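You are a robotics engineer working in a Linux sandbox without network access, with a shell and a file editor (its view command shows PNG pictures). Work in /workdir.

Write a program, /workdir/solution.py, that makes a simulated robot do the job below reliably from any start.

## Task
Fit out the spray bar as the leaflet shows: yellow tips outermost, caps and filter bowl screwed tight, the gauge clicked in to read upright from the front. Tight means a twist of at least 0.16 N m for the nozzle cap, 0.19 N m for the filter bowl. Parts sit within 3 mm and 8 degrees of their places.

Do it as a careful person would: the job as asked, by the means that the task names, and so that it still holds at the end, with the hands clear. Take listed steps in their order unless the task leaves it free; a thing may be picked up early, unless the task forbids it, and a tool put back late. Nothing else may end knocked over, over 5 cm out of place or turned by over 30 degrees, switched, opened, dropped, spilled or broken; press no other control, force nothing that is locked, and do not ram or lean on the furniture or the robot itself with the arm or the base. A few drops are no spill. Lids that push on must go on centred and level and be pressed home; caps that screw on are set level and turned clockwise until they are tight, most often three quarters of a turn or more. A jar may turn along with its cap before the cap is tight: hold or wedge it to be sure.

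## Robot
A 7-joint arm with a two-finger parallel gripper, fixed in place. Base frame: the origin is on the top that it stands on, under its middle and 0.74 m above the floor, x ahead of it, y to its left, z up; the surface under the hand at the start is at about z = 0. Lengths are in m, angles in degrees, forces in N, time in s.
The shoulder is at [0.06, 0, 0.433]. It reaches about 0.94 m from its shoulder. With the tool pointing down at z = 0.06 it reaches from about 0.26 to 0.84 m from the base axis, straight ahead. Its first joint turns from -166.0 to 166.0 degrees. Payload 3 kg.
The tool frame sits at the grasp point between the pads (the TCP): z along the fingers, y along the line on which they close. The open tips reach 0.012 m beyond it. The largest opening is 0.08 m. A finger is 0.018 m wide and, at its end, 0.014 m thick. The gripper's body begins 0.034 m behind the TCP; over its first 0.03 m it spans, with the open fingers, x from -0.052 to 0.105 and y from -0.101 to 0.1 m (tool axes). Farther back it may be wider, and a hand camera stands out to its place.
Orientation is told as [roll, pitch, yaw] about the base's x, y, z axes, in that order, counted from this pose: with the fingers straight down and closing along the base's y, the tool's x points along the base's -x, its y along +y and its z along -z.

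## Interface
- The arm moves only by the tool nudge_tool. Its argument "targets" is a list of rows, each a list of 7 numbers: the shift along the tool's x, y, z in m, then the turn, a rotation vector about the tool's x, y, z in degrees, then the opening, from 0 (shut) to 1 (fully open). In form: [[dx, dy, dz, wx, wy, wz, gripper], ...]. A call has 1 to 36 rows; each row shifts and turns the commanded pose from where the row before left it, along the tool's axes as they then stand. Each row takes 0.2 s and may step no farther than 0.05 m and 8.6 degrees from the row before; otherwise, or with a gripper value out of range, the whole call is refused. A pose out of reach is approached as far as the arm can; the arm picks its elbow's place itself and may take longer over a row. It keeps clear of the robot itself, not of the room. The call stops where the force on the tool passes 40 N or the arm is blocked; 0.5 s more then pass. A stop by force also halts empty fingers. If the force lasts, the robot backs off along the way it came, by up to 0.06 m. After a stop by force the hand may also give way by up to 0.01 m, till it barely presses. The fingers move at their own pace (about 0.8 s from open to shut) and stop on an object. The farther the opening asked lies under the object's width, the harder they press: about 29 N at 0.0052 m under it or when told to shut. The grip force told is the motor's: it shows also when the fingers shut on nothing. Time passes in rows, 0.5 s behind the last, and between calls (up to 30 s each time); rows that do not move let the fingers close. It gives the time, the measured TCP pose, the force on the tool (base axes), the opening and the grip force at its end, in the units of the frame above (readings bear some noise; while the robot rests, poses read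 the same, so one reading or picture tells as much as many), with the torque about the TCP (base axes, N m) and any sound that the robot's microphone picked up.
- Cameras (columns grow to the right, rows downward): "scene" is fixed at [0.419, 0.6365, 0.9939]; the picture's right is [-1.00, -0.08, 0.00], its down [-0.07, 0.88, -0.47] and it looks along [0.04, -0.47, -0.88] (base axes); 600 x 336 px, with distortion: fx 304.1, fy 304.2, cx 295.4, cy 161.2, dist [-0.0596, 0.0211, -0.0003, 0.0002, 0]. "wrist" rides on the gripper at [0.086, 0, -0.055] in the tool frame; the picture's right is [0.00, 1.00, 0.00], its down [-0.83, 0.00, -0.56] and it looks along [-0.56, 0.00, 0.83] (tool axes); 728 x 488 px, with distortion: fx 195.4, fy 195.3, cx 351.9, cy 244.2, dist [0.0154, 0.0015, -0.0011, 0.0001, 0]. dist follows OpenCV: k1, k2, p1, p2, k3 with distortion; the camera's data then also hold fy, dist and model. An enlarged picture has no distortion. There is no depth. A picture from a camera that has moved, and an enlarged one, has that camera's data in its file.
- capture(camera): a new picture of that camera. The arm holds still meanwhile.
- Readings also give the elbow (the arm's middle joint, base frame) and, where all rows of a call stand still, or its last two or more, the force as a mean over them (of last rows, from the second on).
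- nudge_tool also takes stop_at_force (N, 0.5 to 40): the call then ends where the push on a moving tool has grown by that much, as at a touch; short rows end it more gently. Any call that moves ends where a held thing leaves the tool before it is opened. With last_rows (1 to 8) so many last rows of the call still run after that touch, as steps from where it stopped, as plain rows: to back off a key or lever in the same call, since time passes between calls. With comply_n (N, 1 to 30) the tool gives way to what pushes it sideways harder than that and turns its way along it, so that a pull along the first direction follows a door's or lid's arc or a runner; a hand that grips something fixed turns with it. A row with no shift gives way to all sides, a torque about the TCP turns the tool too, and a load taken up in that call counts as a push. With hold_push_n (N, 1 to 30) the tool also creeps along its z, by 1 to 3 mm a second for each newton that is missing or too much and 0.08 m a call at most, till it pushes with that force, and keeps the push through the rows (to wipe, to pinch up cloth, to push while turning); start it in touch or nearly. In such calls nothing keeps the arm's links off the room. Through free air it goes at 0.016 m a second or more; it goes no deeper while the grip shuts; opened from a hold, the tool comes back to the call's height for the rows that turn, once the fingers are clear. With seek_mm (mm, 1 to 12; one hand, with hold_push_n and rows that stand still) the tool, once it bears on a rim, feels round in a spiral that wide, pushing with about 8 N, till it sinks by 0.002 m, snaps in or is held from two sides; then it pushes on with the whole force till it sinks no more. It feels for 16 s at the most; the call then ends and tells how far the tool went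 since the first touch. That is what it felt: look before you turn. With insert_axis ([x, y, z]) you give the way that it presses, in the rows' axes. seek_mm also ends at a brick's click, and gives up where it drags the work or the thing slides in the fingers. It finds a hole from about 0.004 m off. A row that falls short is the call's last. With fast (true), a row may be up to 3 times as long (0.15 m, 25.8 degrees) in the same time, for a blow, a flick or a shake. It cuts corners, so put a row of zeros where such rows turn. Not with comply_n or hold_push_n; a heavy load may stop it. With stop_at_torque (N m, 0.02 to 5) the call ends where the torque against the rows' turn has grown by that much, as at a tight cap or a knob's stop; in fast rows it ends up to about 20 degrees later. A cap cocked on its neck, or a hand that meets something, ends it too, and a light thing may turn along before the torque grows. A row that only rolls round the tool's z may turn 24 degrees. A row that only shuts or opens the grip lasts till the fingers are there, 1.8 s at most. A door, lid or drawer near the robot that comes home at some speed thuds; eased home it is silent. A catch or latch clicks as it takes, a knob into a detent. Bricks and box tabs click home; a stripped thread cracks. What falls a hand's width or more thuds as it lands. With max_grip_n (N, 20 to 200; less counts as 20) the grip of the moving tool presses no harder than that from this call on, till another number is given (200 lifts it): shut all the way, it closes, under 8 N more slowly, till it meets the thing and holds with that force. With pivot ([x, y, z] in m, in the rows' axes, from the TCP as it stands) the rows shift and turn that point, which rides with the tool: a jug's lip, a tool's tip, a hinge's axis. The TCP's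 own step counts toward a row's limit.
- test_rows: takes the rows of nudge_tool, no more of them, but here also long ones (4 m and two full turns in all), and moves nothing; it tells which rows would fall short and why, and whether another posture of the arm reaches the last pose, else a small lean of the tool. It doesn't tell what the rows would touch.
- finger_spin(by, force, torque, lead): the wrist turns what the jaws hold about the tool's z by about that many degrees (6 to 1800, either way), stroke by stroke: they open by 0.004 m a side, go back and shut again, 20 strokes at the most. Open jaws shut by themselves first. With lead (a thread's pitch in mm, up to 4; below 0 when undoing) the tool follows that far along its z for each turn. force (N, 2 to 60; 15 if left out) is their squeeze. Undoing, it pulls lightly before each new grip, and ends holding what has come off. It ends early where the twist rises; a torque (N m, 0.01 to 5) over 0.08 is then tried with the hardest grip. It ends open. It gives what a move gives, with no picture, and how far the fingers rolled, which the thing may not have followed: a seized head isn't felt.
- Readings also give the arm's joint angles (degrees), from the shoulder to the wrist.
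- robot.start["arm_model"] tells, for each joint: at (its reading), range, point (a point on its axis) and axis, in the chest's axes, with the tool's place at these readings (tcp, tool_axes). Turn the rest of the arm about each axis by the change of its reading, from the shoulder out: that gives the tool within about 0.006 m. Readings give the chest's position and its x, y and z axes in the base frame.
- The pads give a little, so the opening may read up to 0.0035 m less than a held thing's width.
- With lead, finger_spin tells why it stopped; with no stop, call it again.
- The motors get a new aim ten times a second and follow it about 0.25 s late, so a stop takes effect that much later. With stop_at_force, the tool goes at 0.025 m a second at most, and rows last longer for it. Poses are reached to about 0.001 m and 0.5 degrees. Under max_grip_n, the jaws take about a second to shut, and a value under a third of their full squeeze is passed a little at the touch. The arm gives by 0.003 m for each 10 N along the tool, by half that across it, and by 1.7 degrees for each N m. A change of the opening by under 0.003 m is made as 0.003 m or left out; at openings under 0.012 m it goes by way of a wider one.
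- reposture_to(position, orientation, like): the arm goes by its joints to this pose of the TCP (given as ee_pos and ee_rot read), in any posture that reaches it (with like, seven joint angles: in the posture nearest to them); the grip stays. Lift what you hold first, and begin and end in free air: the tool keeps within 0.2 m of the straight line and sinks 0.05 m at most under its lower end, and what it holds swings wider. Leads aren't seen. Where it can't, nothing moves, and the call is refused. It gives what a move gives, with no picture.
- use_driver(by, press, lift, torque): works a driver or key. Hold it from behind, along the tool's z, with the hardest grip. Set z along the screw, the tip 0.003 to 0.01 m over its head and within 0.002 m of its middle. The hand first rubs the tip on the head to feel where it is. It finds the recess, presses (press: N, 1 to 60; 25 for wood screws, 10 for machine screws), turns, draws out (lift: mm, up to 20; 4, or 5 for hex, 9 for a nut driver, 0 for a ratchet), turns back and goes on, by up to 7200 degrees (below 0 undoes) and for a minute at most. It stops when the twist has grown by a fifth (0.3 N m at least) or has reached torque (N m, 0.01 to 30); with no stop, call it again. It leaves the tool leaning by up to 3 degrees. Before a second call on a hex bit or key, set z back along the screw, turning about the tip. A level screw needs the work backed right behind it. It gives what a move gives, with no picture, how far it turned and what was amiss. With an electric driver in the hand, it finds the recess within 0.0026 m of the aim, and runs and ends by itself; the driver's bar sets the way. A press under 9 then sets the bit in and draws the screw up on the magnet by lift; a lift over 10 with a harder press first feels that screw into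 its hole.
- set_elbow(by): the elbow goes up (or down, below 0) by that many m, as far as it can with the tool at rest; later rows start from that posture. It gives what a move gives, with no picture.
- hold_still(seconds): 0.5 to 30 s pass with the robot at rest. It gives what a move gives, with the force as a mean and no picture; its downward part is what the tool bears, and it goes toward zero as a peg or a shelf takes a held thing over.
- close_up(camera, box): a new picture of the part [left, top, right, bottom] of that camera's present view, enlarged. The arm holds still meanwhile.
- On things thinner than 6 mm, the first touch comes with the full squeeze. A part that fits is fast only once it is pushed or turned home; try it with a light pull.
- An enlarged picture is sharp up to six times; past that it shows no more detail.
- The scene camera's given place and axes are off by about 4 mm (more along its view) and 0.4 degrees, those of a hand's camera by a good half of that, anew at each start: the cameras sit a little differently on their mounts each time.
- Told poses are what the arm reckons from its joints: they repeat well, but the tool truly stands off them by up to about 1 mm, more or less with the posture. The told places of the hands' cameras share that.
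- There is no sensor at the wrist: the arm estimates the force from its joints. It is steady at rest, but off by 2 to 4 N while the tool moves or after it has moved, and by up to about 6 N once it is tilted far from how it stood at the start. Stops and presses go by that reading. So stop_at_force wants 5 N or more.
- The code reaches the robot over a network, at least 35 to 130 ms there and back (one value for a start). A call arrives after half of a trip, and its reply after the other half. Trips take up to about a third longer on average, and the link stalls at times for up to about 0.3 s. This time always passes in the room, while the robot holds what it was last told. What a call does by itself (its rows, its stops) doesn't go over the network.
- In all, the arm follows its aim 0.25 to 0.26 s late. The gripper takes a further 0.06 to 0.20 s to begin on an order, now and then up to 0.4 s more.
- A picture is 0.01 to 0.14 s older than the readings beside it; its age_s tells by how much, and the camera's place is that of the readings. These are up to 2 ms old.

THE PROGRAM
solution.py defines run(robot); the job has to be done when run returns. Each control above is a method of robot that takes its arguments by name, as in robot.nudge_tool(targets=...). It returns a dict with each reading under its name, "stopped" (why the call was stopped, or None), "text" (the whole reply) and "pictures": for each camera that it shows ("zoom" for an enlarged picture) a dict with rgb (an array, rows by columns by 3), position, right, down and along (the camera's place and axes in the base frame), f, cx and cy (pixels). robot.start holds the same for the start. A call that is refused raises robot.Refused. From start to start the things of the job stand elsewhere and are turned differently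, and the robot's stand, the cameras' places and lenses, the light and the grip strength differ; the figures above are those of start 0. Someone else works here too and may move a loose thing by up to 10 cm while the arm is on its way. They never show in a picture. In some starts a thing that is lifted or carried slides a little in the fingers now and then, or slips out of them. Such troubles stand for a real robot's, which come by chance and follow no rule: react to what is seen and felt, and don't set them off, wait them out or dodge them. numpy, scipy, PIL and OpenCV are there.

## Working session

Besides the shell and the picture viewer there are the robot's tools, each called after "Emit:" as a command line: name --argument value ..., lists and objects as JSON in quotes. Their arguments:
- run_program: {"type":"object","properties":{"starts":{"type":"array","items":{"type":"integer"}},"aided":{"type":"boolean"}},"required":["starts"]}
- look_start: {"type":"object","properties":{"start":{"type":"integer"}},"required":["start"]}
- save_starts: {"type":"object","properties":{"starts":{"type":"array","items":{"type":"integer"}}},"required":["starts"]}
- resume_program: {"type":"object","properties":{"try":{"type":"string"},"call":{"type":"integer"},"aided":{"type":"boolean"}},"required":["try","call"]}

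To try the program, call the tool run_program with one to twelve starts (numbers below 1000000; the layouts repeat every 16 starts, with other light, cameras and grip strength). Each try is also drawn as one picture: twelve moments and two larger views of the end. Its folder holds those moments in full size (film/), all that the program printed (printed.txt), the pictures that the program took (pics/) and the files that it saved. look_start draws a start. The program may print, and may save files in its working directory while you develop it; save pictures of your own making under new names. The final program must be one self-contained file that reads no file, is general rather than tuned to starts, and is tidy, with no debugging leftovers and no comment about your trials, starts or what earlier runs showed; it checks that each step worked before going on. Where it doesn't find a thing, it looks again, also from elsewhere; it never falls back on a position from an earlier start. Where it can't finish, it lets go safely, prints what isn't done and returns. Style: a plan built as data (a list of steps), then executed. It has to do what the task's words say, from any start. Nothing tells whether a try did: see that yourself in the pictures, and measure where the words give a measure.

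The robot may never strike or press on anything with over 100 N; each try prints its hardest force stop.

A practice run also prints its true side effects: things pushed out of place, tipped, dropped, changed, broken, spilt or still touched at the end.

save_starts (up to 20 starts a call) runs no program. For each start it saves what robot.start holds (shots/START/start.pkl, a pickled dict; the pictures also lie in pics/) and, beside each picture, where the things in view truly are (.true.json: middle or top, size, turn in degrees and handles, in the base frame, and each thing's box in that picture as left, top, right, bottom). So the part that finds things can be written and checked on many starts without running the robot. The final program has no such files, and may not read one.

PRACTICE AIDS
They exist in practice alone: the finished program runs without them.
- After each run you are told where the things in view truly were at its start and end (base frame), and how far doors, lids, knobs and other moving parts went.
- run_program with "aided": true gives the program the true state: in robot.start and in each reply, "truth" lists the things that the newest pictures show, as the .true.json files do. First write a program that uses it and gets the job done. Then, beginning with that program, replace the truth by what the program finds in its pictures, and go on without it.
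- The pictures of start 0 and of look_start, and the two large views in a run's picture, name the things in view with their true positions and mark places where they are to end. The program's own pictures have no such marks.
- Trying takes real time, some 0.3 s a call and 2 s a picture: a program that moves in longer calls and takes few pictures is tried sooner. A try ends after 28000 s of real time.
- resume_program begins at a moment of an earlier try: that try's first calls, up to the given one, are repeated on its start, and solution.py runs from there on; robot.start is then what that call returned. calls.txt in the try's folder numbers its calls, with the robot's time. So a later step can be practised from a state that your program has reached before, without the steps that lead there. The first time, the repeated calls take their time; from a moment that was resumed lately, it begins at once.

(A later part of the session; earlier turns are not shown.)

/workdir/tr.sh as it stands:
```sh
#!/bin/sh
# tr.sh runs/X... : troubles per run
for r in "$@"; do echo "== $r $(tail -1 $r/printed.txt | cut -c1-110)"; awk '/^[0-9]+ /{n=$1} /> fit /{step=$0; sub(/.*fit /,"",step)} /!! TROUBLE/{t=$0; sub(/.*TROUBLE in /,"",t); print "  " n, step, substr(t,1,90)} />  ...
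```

```bash
cd /workdir && ls runs | tail -30; ./tr.sh runs/034_start14 runs/034_start8 runs/034_start4 runs/034_start11 runs/034_start13 2>&1 | head -90
```

```text
027_start1
027_start2
028_start1
028_start2
029_start2
030_start2
030_start3
030_start4
030_start5
030_start6
030_start7
031_start2
032_start2
033_start2
034_start10
034_start11
034_start12
034_start13
034_start14
034_start15
034_start2
034_start4
034_start8
034_start9
035_start0
035_start3
035_start5
035_start6
035_start7
035_start8
== runs/034_start14 
  482 (blue tip port 3) set_down
  483 REFUSED reposture_to {'position': [0.341, 0.138, 0.094], 'orientation': [-4.6, -1.9, -80.5], 'like': [27.786, 21.457, -1.242, 163.221, -0.297, 0.273, 
  719 (filter bowl neck) set_down
  744 (filter bowl neck) take the filter bowl is no longer where it was
     x2
  791 (filter bowl neck) set_down
     x4
== runs/034_start8 
  439 (seal port 4) put the seal has turned in the fingers
  454 press_home
  506 (blue tip port 3) take the arm fell short of the blue tip
  524 (blue tip port 3) set_down
  690 (cap port 4) set_down
== runs/034_start4 Stopped because the cap does not go into place. Not done: cap on port 2, cap on port 3, cap on port 4, filter 
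  294 REFUSED reposture_to {'position': [0.337, 0.064, 0.131], 'orientation': [-3.76, 4.404, 89.347], 'like': [14.525, 19.716, 18.78, 157.286, 104.696, -12.
     x2
  326 (strainer port 4) set_down
  330 DROP in nudge_tool
  355 REFUSED reposture_to {'position': [0.304, -0.034, 0.19], 'orientation': [0.0, -47.549, 160.0], 'like': [-11.105, 9.582, -0.76, 151.348, 6.647, 66.477,
  587 REFUSED reposture_to {'position': [0.3, 0.098, 0.17], 'orientation': [-0.0, 0.2, -50.0], 'like': [73.262, 22.702, -64.795, 157.268, -120.376, -24.087,
     x2
  607 (cap port 2) screw the cap does not come tight
  648 (cap port 2) put the cap does not go into place
     x3
  673 (cap port 2) set_down
  717 (cap port 2) put the cap does not go into place
     x3
  744 (cap port 2) set_down
  788 (cap port 2) put the cap does not go into place
  789 REFUSED reposture_to {'position': [0.3, 0.098, 0.17], 'orientation': [0.0, 0.4, 180.0], 'like': [-27.887, 21.491, 64.034, 157.435, 121.367, -22.963, 9
     x2
  797 (cap port 2) put the cap has turned in the fingers
  798 (cap port 2) set_down
  799 REFUSED reposture_to {'position': [0.299, -0.242, 0.147], 'orientation': [-0.0, -21.636, -120.0], 'like': [29.814, 25.621, -58.353, 166.139, 0.791, 1.
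  841 (cap port 2) put the cap does not go into place
  842 REFUSED reposture_to {'position': [0.451, 0.186, 0.279], 'orientation': [27.676, -1.314, -47.523], 'like': [61.417, 5.546, -53.877, 145.642, -109.004,
     x2
  843 REFUSED reposture_to {'position': [0.429, 0.163, 0.236], 'orientation': [7.807, 21.13, -125.037], 'like': [41.608, 6.423, -35.288, 151.471, -101.702, 
  857 (cap port 2) put the cap does not go into place
  859 REFUSED reposture_to {'position': [0.3, 0.098, 0.145], 'orientation': [0.0, -0.0, 40.0], 'like': [-14.826, 8.477, 17.771, 171.0, -70.408, 2.731, 33.15
  859 REFUSED reposture_to {'position': [0.396, 0.14, 0.2], 'orientation': [-8.566, 14.172, 173.771], 'like': [18.837, 6.539, -13.264, 157.3, -95.704, -6.98
  859 REFUSED reposture_to {'position': [0.428, 0.159, 0.236], 'orientation': [12.602, 18.683, -114.642], 'like': [35.669, 5.569, -28.782, 150.45, -108.352,
  861 REFUSED reposture_to {'position': [0.396, 0.14, 0.2], 'orientation': [-8.566, 14.172, 173.771], 'like': [18.837, 6.539, -13.264, 157.3, -95.704, -6.98
  874 (cap port 2) put the cap does not go into place
  875 (cap port 2) set_down
== runs/034_start11 
  375 (strainer port 4) put the strainer does not go into place
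     x3
  401 (strainer port 4) set_down
  632 REFUSED reposture_to {'position': [0.385, -0.061, 0.137], 'orientation': [-0.001, -18.476, 169.998], 'like': [-10.287, 13.725, -0.291, 154.703, -0.212
  632 REFUSED reposture_to {'position': [0.491, -0.079, 0.184], 'orientation': [6.471, -13.935, -0.981], 'like': [-17.944, 12.462, 13.304, 151.101, 54.094, 
  632 REFUSED reposture_to {'position': [0.486, -0.109, 0.207], 'orientation': [20.202, -4.126, -88.316], 'like': [-21.772, 11.831, 20.102, 149.301, 81.247,
  740 (cap port 4) set_down
  838 (filter bowl neck) set_down
== runs/034_start13 
  343 (strainer port 4) put the strainer does not go into place
  514 REFUSED reposture_to {'position': [0.248, -0.359, 0.132], 'orientation': [7.164, -2.67, -112.703], 'like': [-65.785, 19.778, 9.026, 154.831, 32.586, -
  724 (filter bowl neck) set_down
     x2
```

```bash
cd /workdir; cat lg.sh; cat vw.py; cat lib.py | head -30; cat v/layouts.txt | cut -c1-400
```

```text
#!/bin/sh
# compact view of a log: lg.sh rundir
grep -v -E '^[0-9]+ (close_up|capture)' "$1/log.txt" | sed -e "s/{'position.*} ->/->/" -e "s/'targets': //" -e "s/nudge_tool/n/" -e 's/reposture_to/R/' -e 's/, / /g' -e 's/ rows sum//' -e "s/'//g"
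"""viewer: vw.py rundir call [call ...] -> v/a.png ; list: vw.py rundir"""
import sys, pickle, numpy as np, cv2
from lib import *
def load(run):
    out=[]
    with open(run+'/views.pkl','rb') as f:
        while True:
            try: out.append(pickle.load(f))
            except EOFError: break
    return out
def mkview(d):
    pic=dict(d['pic']); pic['rgb']=cv2.imdecode(pic.pop('jpg'),cv2.IMREAD_COLOR)
    tool=Frame(**d['tool'])
    v=View(pic,Frame(**d['camera']),[Box(tool@b.frame,b.low,b.high) for b in finger_boxes(d['gap'])+HAND_BODY[:1]]); v.tool=tool; v.rgb=pic['rgb']; v.call=d['call']; v.name=d['name']; v.gap=d['gap']
    return v
def views_of(run):
    return {d['call']:d for d in load(run) if 'pic' in d}
def draw(v,pairs,img=None,scale=1):
    img=v.rgb.copy() if img is None else img
    for shape,pose,col in pairs:
        p=shape.contour(pose,v)[0]
        for x,y in v.project(p): cv2.circle(img,(int(round(x*16)),int(round(y*16))),14,col,-1,cv2.LINE_AA,4)
    return img
def sheet(imgs,cols=3,size=(546,366),out='v/a.png'):
    imgs=[cv2.resize(i,size,interpolation=cv2.INTER_AREA) for i in imgs]
    cols=min(cols,len(imgs))
    while len(imgs)%cols: imgs.append(np.zeros_like(imgs[0]))
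    cv2.imwrite(out,np.vstack([np.hstack(imgs[k:k+cols]) for k in range(0,len(imgs),cols)])[...,::-1])
if __name__=='__main__':
    D=load(sys.argv[1]); args=[a for a in sys.argv[2:] if not a.startswith('-')]
    if not args:
        print(' '.join(f"{d['call']}:{d['name'][:9]}" for d in D if 'pic' in d and d['name']!='find_new')); sys.exit()
    imgs=[]
    for c in map(int,args):
        d=min((d for d in D if 'pic' in d),key=lambda d:abs(d['call']-c)); v=mkview(d)
        fits=[f for f in D if f.get('fit')==d['call']]
        img=v.rgb.copy()
        if '-g' in sys.argv: img=(255*(img/255.)**.55).astype(np.uint8)
        if fits and '-n' not in sys.argv:
            f=max(fits,key=lambda f:f['q']); img=draw(v,[(Shape(*f['shape']),Pose(**f['pose']),(255,0,255))],img)
        cv2.putText(img,f"{d['call']} {d['name']}"+(f" q{max(f['q'] for f in fits):.2f}" if fits else ''),(5,22),0,.75,(255,255,255),2)
        imgs.append(img)
    sheet(imgs,*((2,(728,488)) if len(imgs)<=4 and '-s' not in sys.argv else (3,(485,325))))
import glob
for _f in sorted(glob.glob('/workdir/src/*.py')): exec(compile(open(_f).read(), _f, 'exec'))
from tools import save, montage
import pickle, json, time
start 0 16 seals [[0.687, 0.286], [0.655, 0.254], [0.623, 0.222], [0.591, 0.19]] [-135.0]
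   base in bench [ 0.62  -0.284]
    blue spray tip     [0.196, -0.266, 0.011] r=0.33 bench [0.67  0.043] [0.021, 0.021, 0.022] 174.0 0 
    blue spray tip     [0.175, -0.215, 0.011] r=0.28 bench [ 0.648 -0.008] [0.021, 0.021, 0.022] -165.0 0 
    filter element     [0.548, 0.387, 0.028] r=0.67 bench [-0.041 -0.17 ] [0.026, 0.026, 0.056] -129.0 0 
    nozzle cap         [0.24, -0.226, 0.014] r=0.33 bench [0.61  0.046] [0.034, 0.034, 0.028] -151.0 0 
    nozzle cap         [0.14, -0.313, 0.014] r=0.34 bench [0.742 0.037] [0.034, 0.034, 0.028] -141.0 0 
    nozzle cap         [0.372, -0.352, 0.014] r=0.51 bench [0.606 0.228] [0.034, 0.034, 0.028] -138.0 0 
    nozzle cap         [0.294, -0.308, 0.014] r=0.43 bench [0.63  0.142] [0.034, 0.034, 0.028] 63.0 0 
    nozzle strainer    [0.378, 0.166, 0.022] r=0.41 bench [ 0.235 -0.134] [0.021, 0.021, 0.043] 48.0 0 
    nozzle strainer    [0.605, 0.024, 0.022] r=0.61 bench [0.175 0.127] [0.021, 0.021, 0.043] 160.0 0 
    nozzle strainer    [0.388, 0.233, 0.022] r=0.45 bench [ 0.181 -0.174] [0.021, 0.021, 0.043] 172.0 0 
    nozzle strainer    [0.829, 0.14, 0.022] r=0.84 bench [-0.065  0.204] [0.021, 0.021, 0.043] 47.0 0 
    yellow spray tip   [0.056, -0.241, 0.011] r=0.25 bench [ 0.751 -0.074] [0.021, 0.021, 0.022] -132.0 0 
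start 1 16 seals [[0.787, -0.284], [0.742, -0.284], [0.697, -0.284], [0.652, -0.284]] [180.0]
   base in bench [ 0.72  -0.284]
    blue spray tip     [-0.067, -0.384, 0.011] r=0.39 bench [0.786 0.1  ] [0.021, 0.021, 0.022] -167.0 0 
    blue spray tip     [0.123, -0.223, 0.011] r=0.25 bench [ 0.596 -0.061] [0.021, 0.021, 0.022] -152.0 0 
    filter element     [0.602, -0.348, 0.028] r=0.70 bench [0.118 0.064] [0.026, 0.026, 0.056] -172.0 0 
    nozzle cap         [0.178, -0.47, 0.014] r=0.50 bench [0.542 0.186] [0.034, 0.034, 0.028] -168.0 0 
    nozzle cap         [-0.008, -0.317, 0.014] r=0.32 bench [0.728 0.033] [0.034, 0.034, 0.028] 74.0 0 
    nozzle cap         [0.105, -0.325, 0.014] r=0.34 bench [0.614 0.041] [0.034, 0.034, 0.028] -168.0 0 
    nozzle strainer    [0.747, -0.488, 0.022] r=0.89 bench [-0.027  0.204] [0.021, 0.021, 0.043] -161.0 0 
    nozzle strainer    [0.733, -0.197, 0.022] r=0.76 bench [-0.013 -0.087] [0.021, 0.021, 0.043] -104.0 0 
    nozzle strainer    [0.565, -0.183, 0.022] r=0.59 bench [ 0.155 -0.101] [0.021, 0.021, 0.043] -172.0 0 
    nozzle strainer    [0.321, -0.205, 0.022] r=0.38 bench [ 0.398 -0.079] [0.021, 0.021, 0.043] 72.0 0 
    yellow spray tip   [0.146, -0.166, 0.011] r=0.22 bench [ 0.574 -0.118] [0.021, 0.021, 0.022] -109.0 0 
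    yellow spray tip   [0.093, -0.4, 0.011] r=0.41 bench [0.626 0.116] [0.021, 0.021, 0.022] 179.0 0 
start 2 15 seals [] []
    blue spray tip     [0.144, -0.17, 0.011] r=0.22 bench [0. 0.] [0.021, 0.021, 0.022] -87.0 0 
    blue spray tip     [0.387, 0.111, 0.011] r=0.40 bench [0. 0.] [0.021, 0.021, 0.022] -71.0 0 
    filter bowl        [0.193, 0.517, 0.023] r=0.55 bench [0. 0.] [0.047, 0.047, 0.061] -121.0 93 
    filter element     [0.396, 0.303, 0.028] r=0.50 bench [0. 0.] [0.026, 0.026, 0.056] -81.0 0 
    nozzle cap         [0.461, -0.003, 0.014] r=0.46 bench [0. 0.] [0.034, 0.034, 0.028] -86.0 0 
    nozzle cap         [0.209, -0.103, 0.014] r=0.23 bench [0. 0.] [0.034, 0.034, 0.028] -92.0 0 
    nozzle cap         [0.337, 0.02, 0.014] r=0.34 bench [0. 0.] [0.034, 0.034, 0.028] -60.0 0 
    nozzle cap         [0.345, -0.087, 0.014] r=0.36 bench [0. 0.] [0.034, 0.034, 0.028] -72.0 0 
    nozzle strainer    [0.431, 0.41, 0.022] r=0.59 bench [0. 0.] [0.021, 0.021, 0.043] 102.0 0 
    nozzle strainer    [0.391, 0.467, 0.022] r=0.61 bench [0. 0.] [0.021, 0.021, 0.043] -6.0 0 
    nozzle strainer    [0.202, 0.737, 0.022] r=0.76 bench [0. 0.] [0.021, 0.021, 0.043] 171.0 0 
    nozzle strainer    [0.222, 0.278, 0.022] r=0.36 bench [0. 0.] [0.021, 0.021, 0.043] 155.0 0 
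    pressure gauge     [0.19, 0.125, 0.031] r=0.23 bench [0. 0.] [0.05, 0.05, 0.048] -90.0 0 
    yellow spray tip   [0.155, 0.063, 0.011] r=0.17 bench [0. 0.] [0.021, 0.021, 0.022] -98.0 0 
    yellow spray tip   [0.26, -0.07, 0.011] r=0.27 bench [0. 0.] [0.021, 0.021, 0.022] -80.0 0 
start 3 16 seals [[0.742, -0.284], [0.697, -0.284], [0.652, -0.284]] [180.0]
   base in bench [ 0.697 -0.284]
    blue spray tip     [-0.06, -0.257, 0.011] r=0.26 bench [ 0.757 -0.027] [0.021, 0.021, 0.022] -176.0 0 
    blue spray tip     [0.166, -0.206, 0.011] r=0.26 bench [ 0.531 -0.078] [0.021, 0.021, 0.022] -158.0 0 
    filter element     [0.875, -0.185, 0.028] r=0.89 bench [-0.178 -0.099] [0.026, 0.026, 0.056] -18.0 0 
    nozzle cap         [0.075, -0.215, 0.014] r=0.23 bench [ 0.622 -0.069] [0.034, 0.034, 0.028] -164.0 0 
    nozzle cap         [-0.001, -0.325, 0.014] r=0.33 bench [0.698 0.041] [0.034, 0.034, 0.028] 168.0 0 
    nozzle cap         [0.124, -0.389, 0.014] r=0.41 bench [0.573 0.105] [0.034, 0.034, 0.028] -10.0 0 
    nozzle cap         [0.064, -0.318, 0.014] r=0.32 bench [0.633 0.034] [0.034, 0.034, 0.028] -15.0 0 
    nozzle strainer    [0.817, -0.384, 0.022] r=0.90 bench [-0.12  0.1 ] [0.021, 0.021, 0.043] 32.0 0 
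    nozzle strainer    [0.701, -0.162, 0.022] r=0.72 bench [-0.004 -0.122] [0.021, 0.021, 0.043] -108.0 0 
    nozzle strainer    [0.446, -0.413, 0.022] r=0.61 bench [0.251 0.129] [0.021, 0.021, 0.043] 14.0 0 
    nozzle strainer    [0.552, -0.395, 0.022] r=0.68 bench [0.145 0.111] [0.021, 0.021, 0.043] -100.0 0 
    yellow spray tip   [0.125, -0.167, 0.011] r=0.21 bench [ 0.572 -0.117] [0.021, 0.021, 0.022] -180.0 0 
< truncated lines 159-177 >
...ue spray tip     [0.229, -0.336, 0.011] r=0.41 bench [0.695 0.116] [0.021, 0.021, 0.022] 62.0 0 
    blue spray tip     [0.384, -0.179, 0.011] r=0.42 bench [0.475 0.114] [0.021, 0.021, 0.022] -23.0 0 
    filter element     [0.538, 0.232, 0.028] r=0.59 bench [ 0.075 -0.068] [0.026, 0.026, 0.056] -57.0 0 
    nozzle cap         [0.133, -0.187, 0.014] r=0.23 bench [ 0.658 -0.058] [0.034, 0.034, 0.028] -137.0 0 
    nozzle cap         [0.238, -0.238, 0.014] r=0.34 bench [0.62  0.053] [0.034, 0.034, 0.028] -134.0 0 
    nozzle cap         [0.302, -0.276, 0.014] r=0.41 bench [0.601 0.125] [0.034, 0.034, 0.028] -140.0 0 
    nozzle strainer    [0.468, 0.178, 0.022] r=0.50 bench [ 0.163 -0.079] [0.021, 0.021, 0.043] 28.0 0 
    nozzle strainer    [0.766, 0.133, 0.022] r=0.78 bench [-0.016  0.164] [0.021, 0.021, 0.043] -17.0 0 
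    nozzle strainer    [0.637, 0.081, 0.022] r=0.64 bench [0.112 0.109] [0.021, 0.021, 0.043] -52.0 0 
    nozzle strainer    [0.478, -0.075, 0.022] r=0.48 bench [0.335 0.107] [0.021, 0.021, 0.043] 14.0 0 
    yellow spray tip   [0.169, -0.242, 0.011] r=0.30 bench [0.671 0.007] [0.021, 0.021, 0.022] 84.0 0 
    yellow spray tip   [0.17, -0.133, 0.011] r=0.22 bench [ 0.594 -0.07 ] [0.021, 0.021, 0.022] -97.0 0 
start 6 16 seals [[0.687, 0.285], [0.655, 0.253], [0.623, 0.222], [0.591, 0.19]] [-135.0]
   base in bench [ 0.62  -0.284]
    blue spray tip     [0.195, -0.345, 0.011] r=0.40 bench [0.726 0.098] [0.021, 0.021, 0.022] -145.0 0 
    blue spray tip     [0.222, -0.235, 0.011] r=0.32 bench [0.629 0.039] [0.021, 0.021, 0.022] 138.0 0 
    filter element     [0.788, 0.342, 0.028] r=0.86 bench [-0.179  0.031] [0.026, 0.026, 0.056] 129.0 0 
    nozzle cap         [0.167, -0.136, 0.014] r=0.22 bench [ 0.598 -0.07 ] [0.034, 0.034, 0.028] -112.0 0 
    nozzle cap         [0.1, -0.197, 0.014] r=0.22 bench [ 0.688 -0.074] [0.034, 0.034, 0.028] -157.0 0 
    nozzle cap         [0.307, -0.229, 0.014] r=0.38 bench [0.565 0.095] [0.034, 0.034, 0.028] -134.0 0 
    nozzle strainer    [0.547, 0.234, 0.022] r=0.59 bench [ 0.068 -0.063] [0.021, 0.021, 0.043] 130.0 0 
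    nozzle strainer    [0.643, 0.073, 0.022] r=0.65 bench [0.113 0.119] [0.021, 0.021, 0.043] -176.0 0 
    nozzle strainer    [0.761, 0.134, 0.022] r=0.77 bench [-0.013  0.159] [0.021, 0.021, 0.043] -120.0 0 
    nozzle strainer    [0.46, 0.295, 0.022] r=0.55 bench [ 0.086 -0.167] [0.021, 0.021, 0.043] -17.0 0 
    yellow spray tip   [0.195, -0.272, 0.011] r=0.33 bench [0.674 0.046] [0.021, 0.021, 0.022] -142.0 0 
    yellow spray tip   [0.08, -0.258, 0.011] r=0.27 bench [ 0.746 -0.045] [0.021, 0.021, 0.022] 71.0 0 
start 7 16 seals [[0.284, 0.687], [0.284, 0.642], [0.284, 0.597], [0.284, 0.552]] [-90.0]
   base in bench [ 0.62  -0.284]
    blue spray tip     [0.192, -0.175, 0.011] r=0.26 bench [ 0.794 -0.092] [0.021, 0.021, 0.022] -81.0 0 
    blue spray tip     [0.282, 0.05, 0.011] r=0.29 bench [ 0.57  -0.002] [0.021, 0.021, 0.022] -71.0 0 
    filter element     [0.396, 0.284, 0.028] r=0.49 bench [0.336 0.112] [0.026, 0.026, 0.056] 153.0 0 
    nozzle cap         [0.336, 0.036, 0.014] r=0.34 bench [0.584 0.052] [0.034, 0.034, 0.028] -115.0 0 
    nozzle cap         [0.315, -0.055, 0.014] r=0.32 bench [0.675 0.031] [0.034, 0.034, 0.028] -88.0 0 
    nozzle cap         [0.46, 0.05, 0.014] r=0.46 bench [0.57  0.176] [0.034, 0.034, 0.028] -89.0 0 
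    nozzle strainer    [0.282, 0.757, 0.022] r=0.81 bench [-0.137 -0.002] [0.021, 0.021, 0.043] 68.0 0 
    nozzle strainer    [0.224, 0.543, 0.022] r=0.59 bench [ 0.077 -0.06 ] [0.021, 0.021, 0.043] -135.0 0 
    nozzle strainer    [0.092, 0.506, 0.022] r=0.51 bench [ 0.114 -0.192] [0.021, 0.021, 0.043] 153.0 0 
    nozzle strainer    [0.198, 0.251, 0.022] r=0.32 bench [ 0.369 -0.086] [0.021, 0.021, 0.043] -19.0 0 
    yellow spray tip   [0.171, 0.033, 0.011] r=0.17 bench [ 0.586 -0.113] [0.021, 0.021, 0.022] -118.0 0 
    yellow spray tip   [0.28, 0.0, 0.011] r=0.28 bench [ 0.62  -0.004] [0.021, 0.021, 0.022] -76.0 0 
start 8 16 seals [[0.757, 0.427], [0.726, 0.395], [0.694, 0.363], [0.662, 0.332]] [-135.0]
   base in bench [ 0.77  -0.234]
    blue spray tip     [0.168, -0.051, 0.011] r=0.18 bench [ 0.687 -0.079] [0.021, 0.021, 0.022] -155.0 0 
    blue spray tip     [0.307, -0.035, 0.011] r=0.31 bench [0.578 0.008] [0.021, 0.021, 0.022] -101.0 0 
    filter element     [0.399, 0.132, 0.028] r=0.42 bench [ 0.395 -0.045] [0.026, 0.026, 0.056] 81.0 0 
    nozzle cap         [0.239, 0.002, 0.014] r=0.24 bench [ 0.6   -0.066] [0.034, 0.034, 0.028] -121.0 0 
    nozzle cap         [0.265, -0.113, 0.014] r=0.29 bench [0.663 0.034] [0.034, 0.034, 0.028] 129.0 0 
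    nozzle cap         [0.362, -0.154, 0.014] r=0.39 bench [0.623 0.131] [0.034, 0.034, 0.028] 17.0 0 
    nozzle strainer    [0.633, 0.177, 0.022] r=0.66 bench [0.197 0.089] [0.021, 0.021, 0.043] 95.0 0 
    nozzle strainer    [0.599, 0.125, 0.022] r=0.61 bench [0.258 0.101] [0.021, 0.021, 0.043] 38.0 0 
    nozzle strainer    [0.461, 0.419, 0.022] r=0.62 bench [ 0.148 -0.204] [0.021, 0.021, 0.043] 85.0 0 
    nozzle strainer    [0.865, 0.172, 0.022] r=0.88 bench [0.037 0.256] [0.021, 0.021, 0.043] -86.0 0 
    yellow spray tip   [0.413, -0.088, 0.011] r=0.42 bench [0.54  0.121] [0.021, 0.021, 0.022] -103.0 0 
    yellow spray tip   [0.216, -0.191, 0.011] r=0.29 bench [0.752 0.054] [0.021, 0.021, 0.022] -142.0 0 
start 9 16 seals [[0.687, 0.285], [0.655, 0.253], [0.623, 0.222], [0.591, 0.19]] [-135.0]
   base in bench [ 0.62  -0.284]
    blue spray tip     [0.053, -0.31, 0.011] r=0.31 bench [ 0.802 -0.027] [0.021, 0.021, 0.022] -116.0 0 
    blue spray tip     [0.219, -0.161, 0.011] r=0.27 bench [ 0.579 -0.015] [0.021, 0.021, 0.022] -128.0 0 
    filter element     [0.732, 0.378, 0.028] r=0.82 bench [-0.165 -0.034] [0.026, 0.026, 0.056] -35.0 0 
    nozzle cap         [0.149, -0.141, 0.014] r=0.21 bench [ 0.614 -0.079] [0.034, 0.034, 0.028] -107.0 0 
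    nozzle cap         [0.173, -0.297, 0.014] r=0.34 bench [0.707 0.048] [0.034, 0.034, 0.028] -156.0 0 
    nozzle cap         [0.331, -0.297, 0.014] r=0.44 bench [0.596 0.16 ] [0.034, 0.034, 0.028] -145.0 0 
    nozzle strainer    [0.562, 0.015, 0.022] r=0.56 bench [0.212 0.103] [0.021, 0.021, 0.043] -172.0 0 
    nozzle strainer    [0.496, 0.184, 0.022] r=0.53 bench [ 0.139 -0.063] [0.021, 0.021, 0.043] -135.0 0 
    nozzle strainer    [0.392, 0.255, 0.022] r=0.47 bench [ 0.162 -0.187] [0.021, 0.021, 0.043] 125.0 0 
    nozzle strainer    [0.46, -0.102, 0.022] r=0.47 bench [0.367 0.113] [0.021, 0.021, 0.043] 36.0 0 
    yellow spray tip   [0.145, -0.215, 0.011] r=0.26 bench [ 0.669 -0.029] [0.021, 0.021, 0.022] -107.0 0 
    yellow spray tip   [0.083, -0.177, 0.011] r=0.20 bench [ 0.686 -0.1  ] [0.021, 0.021, 0.022] -139.0 0 
start 10 15 seals [[0.837, -0.284], [0.792, -0.284], [0.747, -0.284], [0.702, -0.284]] [180.0]
   base in bench [ 0.77  -0.284]
    filter bowl        [0.467, -0.186, 0.023] r=0.50 bench [ 0.302 -0.098] [0.047, 0.047, 0.061] -2.0 93 
    filter element     [0.674, -0.03, 0.028] r=0.67 bench [ 0.095 -0.254] [0.026, 0.026, 0.056] -37.0 0 
    nozzle cap         [0.25, -0.423, 0.014] r=0.49 bench [0.52  0.139] [0.034, 0.034, 0.028] -148.0 0 
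    nozzle cap         [0.125, -0.33, 0.014] r=0.35 bench [0.644 0.046] [0.034, 0.034, 0.028] -25.0 0 
    nozzle cap         [0.026, -0.371, 0.014] r=0.37 bench [0.743 0.087] [0.034, 0.034, 0.028] 177.0 0 
    nozzle strainer    [0.743, -0.45, 0.022] r=0.87 bench [0.026 0.166] [0.021, 0.021, 0.043] -61.0 0 
    nozzle strainer    [0.606, -0.387, 0.022] r=0.72 bench [0.163 0.103] [0.021, 0.021, 0.043] 64.0 0 
    nozzle strainer    [0.612, -0.194, 0.022] r=0.64 bench [ 0.157 -0.09 ] [0.021, 0.021, 0.043] -22.0 0 
    nozzle strainer    [0.881, -0.231, 0.022] r=0.91 bench [-0.112 -0.053] [0.021, 0.021, 0.043] 148.0 0 
    pressure gauge     [0.275, -0.19, 0.031] r=0.33 bench [ 0.494 -0.094] [0.05, 0.05, 0.048] 180.0 0 
    yellow spray tip   [0.111, -0.388, 0.011] r=0.40 bench [0.658 0.104] [0.021, 0.021, 0.022] 151.0 0 
start 11 16 seals [[0.722, 0.321], [0.69, 0.289], [0.659, 0.257], [0.627, 0.225]] [-135.0]
   base in bench [ 0.67  -0.284]
    blue spray tip     [0.237, -0.312, 0.011] r=0.39 bench [0.723 0.104] [0.021, 0.021, 0.022] -126.0 0 
    blue spray tip     [0.242, -0.078, 0.011] r=0.25 bench [ 0.554 -0.058] [0.021, 0.021, 0.022] -117.0 0 
    filter element     [0.499, -0.107, 0.028] r=0.51 bench [0.393 0.145] [0.026, 0.026, 0.056] 117.0 0 
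    nozzle cap         [0.304, -0.176, 0.014] r=0.35 bench [0.579 0.056] [0.034, 0.034, 0.028] -160.0 0 
    nozzle cap         [0.158, -0.141, 0.014] r=0.21 bench [ 0.658 -0.072] [0.034, 0.034, 0.028] -105.0 0 
    nozzle cap         [0.276, -0.246, 0.014] r=0.37 bench [0.649 0.085] [0.034, 0.034, 0.028] -132.0 0 
    nozzle strainer    [0.756, 0.093, 0.022] r=0.76 bench [0.07  0.185] [0.021, 0.021, 0.043] -15.0 0 
    nozzle strainer    [0.85, 0.276, 0.022] r=0.89 bench [-0.126  0.122] [0.021, 0.021, 0.043] 82.0 0 
    nozzle strainer    [0.42, 0.363, 0.022] r=0.56 bench [ 0.116 -0.244] [0.021, 0.021, 0.043] -125.0 0 
    nozzle strainer    [0.311, 0.069, 0.022] r=0.32 bench [ 0.401 -0.113] [0.021, 0.021, 0.043] 27.0 0 
    yellow spray tip   [0.189, -0.066, 0.011] r=0.20 bench [ 0.583 -0.104] [0.021, 0.021, 0.022] -116.0 0 
    yellow spray tip   [0.148, -0.261, 0.011] r=0.30 bench [0.75  0.005] [0.021, 0.021, 0.022] -132.0 0 
start 12 16 seals [[0.687, 0.286], [0.655, 0.254], [0.623, 0.222], [0.591, 0.19]] [-135.0]
   base in bench [ 0.62  -0.284]
    blue spray tip     [0.062, -0.235, 0.011] r=0.24 bench [ 0.742 -0.074] [0.021, 0.021, 0.022] -144.0 0 
    blue spray tip     [0.17, -0.198, 0.011] r=0.26 bench [ 0.64  -0.023] [0.021, 0.021, 0.022] -157.0 0 
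    filter element     [0.364, 0.136, 0.028] r=0.39 bench [ 0.267 -0.122] [0.026, 0.026, 0.056] 27.0 0 
    nozzle cap         [0.316, -0.215, 0.014] r=0.38 bench [0.549 0.092] [0.034, 0.034, 0.028] -153.0 0 
    nozzle cap         [0.225, -0.25, 0.014] r=0.34 bench [0.638 0.052] [0.034, 0.034, 0.028] -74.0 0 
    nozzle cap         [0.261, -0.3, 0.014] r=0.40 bench [0.648 0.113] [0.034, 0.034, 0.028] -25.0 0 
    nozzle strainer    [0.623, 0.408, 0.022] r=0.74 bench [-0.109 -0.132] [0.021, 0.021, 0.043] -72.0 0 
    nozzle strainer    [0.685, 0.0, 0.022] r=0.69 bench [0.136 0.201] [0.021, 0.021, 0.043] 96.0 0 
    nozzle strainer    [0.776, 0.056, 0.022] r=0.78 bench [0.032 0.226] [0.021, 0.021, 0.043] -20.0 0 
    nozzle strainer    [0.676, 0.097, 0.022] r=0.68 bench [0.074 0.126] [0.021, 0.021, 0.043] 13.0 0 
    yellow spray tip   [0.144, -0.162, 0.011] r=0.22 bench [ 0.633 -0.067] [0.021, 0.021, 0.022] -147.0 0 
    yellow spray tip   [0.052, -0.169, 0.011] r=0.18 bench [ 0.703 -0.127] [0.021, 0.021, 0.022] -107.0 0 
start 13 16 seals [[0.787, -0.284], [0.742, -0.284], [0.697, -0.284], [0.652, -0.284]] [180.0]
   base in bench [ 0.72  -0.284]
    blue spray tip     [0.079, -0.195, 0.011] r=0.21 bench [ 0.641 -0.089] [0.021, 0.021, 0.022] 174.0 0 
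    blue spray tip     [0.132, -0.247, 0.011] r=0.28 bench [ 0.588 -0.037] [0.021, 0.021, 0.022] -5.0 0 
    filter element     [0.367, -0.154, 0.028] r=0.40 bench [ 0.353 -0.13 ] [0.026, 0.026, 0.056] -13.0 0 
    nozzle cap         [0.065, -0.319, 0.014] r=0.33 bench [0.655 0.035] [0.034, 0.034, 0.028] -180.0 0 
    nozzle cap         [0.01, -0.338, 0.014] r=0.34 bench [0.71  0.054] [0.034, 0.034, 0.028] 166.0 0 
    nozzle cap         [0.07, -0.407, 0.014] r=0.41 bench [0.65  0.123] [0.034, 0.034, 0.028] -176.0 0 
    nozzle strainer    [0.875, -0.194, 0.022] r=0.90 bench [-0.155 -0.09 ] [0.021, 0.021, 0.043] 116.0 0 
    nozzle strainer    [0.555, -0.156, 0.022] r=0.58 bench [ 0.164 -0.128] [0.021, 0.021, 0.043] 177.0 0 
    nozzle strainer    [0.539, -0.429, 0.022] r=0.69 bench [0.18  0.145] [0.021, 0.021, 0.043] -90.0 0 
    nozzle strainer    [0.406, -0.413, 0.022] r=0.58 bench [0.314 0.129] [0.021, 0.021, 0.043] -102.0 0 
    yellow spray tip   [0.18, -0.366, 0.011] r=0.41 bench [0.54  0.082] [0.021, 0.021, 0.022] -157.0 0 
    yellow spray tip   [0.028, -0.26, 0.011] r=0.26 bench [ 0.692 -0.024] [0.021, 0.021, 0.022] -159.0 0 
start 14 16 seals [[0.758, 0.356], [0.726, 0.324], [0.694, 0.292], [0.662, 0.261]] [-135.0]
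   base in bench [ 0.72  -0.284]
    blue spray tip     [0.162, -0.223, 0.011] r=0.28 bench [ 0.763 -0.012] [0.021, 0.021, 0.022] -170.0 0 
    blue spray tip     [0.322, -0.026, 0.011] r=0.32 bench [ 0.511 -0.038] [0.021, 0.021, 0.022] -133.0 0 
    filter element     [0.371, 0.032, 0.028] r=0.37 bench [ 0.435 -0.044] [0.026, 0.026, 0.056] 93.0 0 
    nozzle cap         [0.401, -0.177, 0.014] r=0.44 bench [0.562 0.125] [0.034, 0.034, 0.028] -104.0 0 
    nozzle cap         [0.235, -0.222, 0.014] r=0.32 bench [0.711 0.039] [0.034, 0.034, 0.028] -157.0 0 
    nozzle cap         [0.4, -0.275, 0.014] r=0.49 bench [0.632 0.193] [0.034, 0.034, 0.028] -120.0 0 
    nozzle strainer    [0.447, 0.313, 0.022] r=0.55 bench [ 0.183 -0.189] [0.021, 0.021, 0.043] 92.0 0 
    nozzle strainer    [0.527, 0.312, 0.022] r=0.61 bench [ 0.127 -0.132] [0.021, 0.021, 0.043] -104.0 0 
    nozzle strainer    [0.741, 0.116, 0.022] r=0.75 bench [0.114 0.158] [0.021, 0.021, 0.043] -102.0 0 
    nozzle strainer    [0.581, 0.021, 0.022] r=0.58 bench [0.294 0.112] [0.021, 0.021, 0.043] -49.0 0 
    yellow spray tip   [0.264, -0.058, 0.011] r=0.27 bench [ 0.574 -0.056] [0.021, 0.021, 0.022] -138.0 0 
    yellow spray tip   [0.221, -0.142, 0.011] r=0.26 bench [ 0.664 -0.027] [0.021, 0.021, 0.022] -111.0 0 
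start 15 16 seals [[0.284, 0.687], [0.284, 0.642], [0.284, 0.597], [0.284, 0.553]] [-90.0]
   base in bench [ 0.62  -0.284]
    blue spray tip     [0.223, -0.198, 0.011] r=0.30 bench [ 0.818 -0.061] [0.021, 0.021, 0.022] -179.0 0 
    blue spray tip     [0.263, 0.01, 0.011] r=0.26 bench [ 0.61  -0.021] [0.021, 0.021, 0.022] -104.0 0 
    filter element     [0.546, 0.631, 0.028] r=0.83 bench [-0.011  0.262] [0.026, 0.026, 0.056] -133.0 0 
    nozzle cap         [0.329, -0.011, 0.014] r=0.33 bench [0.631 0.045] [0.034, 0.034, 0.028] -98.0 0 
    nozzle cap         [0.48, -0.083, 0.014] r=0.49 bench [0.703 0.196] [0.034, 0.034, 0.028] -168.0 0 
    nozzle cap         [0.513, 0.008, 0.014] r=0.51 bench [0.612 0.229] [0.034, 0.034, 0.028] -74.0 0 
    nozzle strainer    [0.447, 0.594, 0.022] r=0.74 bench [0.026 0.163] [0.021, 0.021, 0.043] 25.0 0 
    nozzle strainer    [0.036, 0.449, 0.022] r=0.45 bench [ 0.171 -0.248] [0.021, 0.021, 0.043] 115.0 0 
    nozzle strainer    [0.261, 0.359, 0.026] r=0.44 bench [ 0.261 -0.023] [0.021, 0.021, 0.043] -113.0 0 
    nozzle strainer    [0.333, 0.208, 0.026] r=0.39 bench [0.412 0.049] [0.021, 0.021, 0.043] 75.0 0 
    yellow spray tip   [0.327, -0.092, 0.011] r=0.34 bench [0.712 0.043] [0.021, 0.021, 0.022] -114.0 0 
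    yellow spray tip   [0.244, -0.04, 0.011] r=0.25 bench [ 0.66 -0.04] [0.021, 0.021, 0.022] -72.0 0 
```

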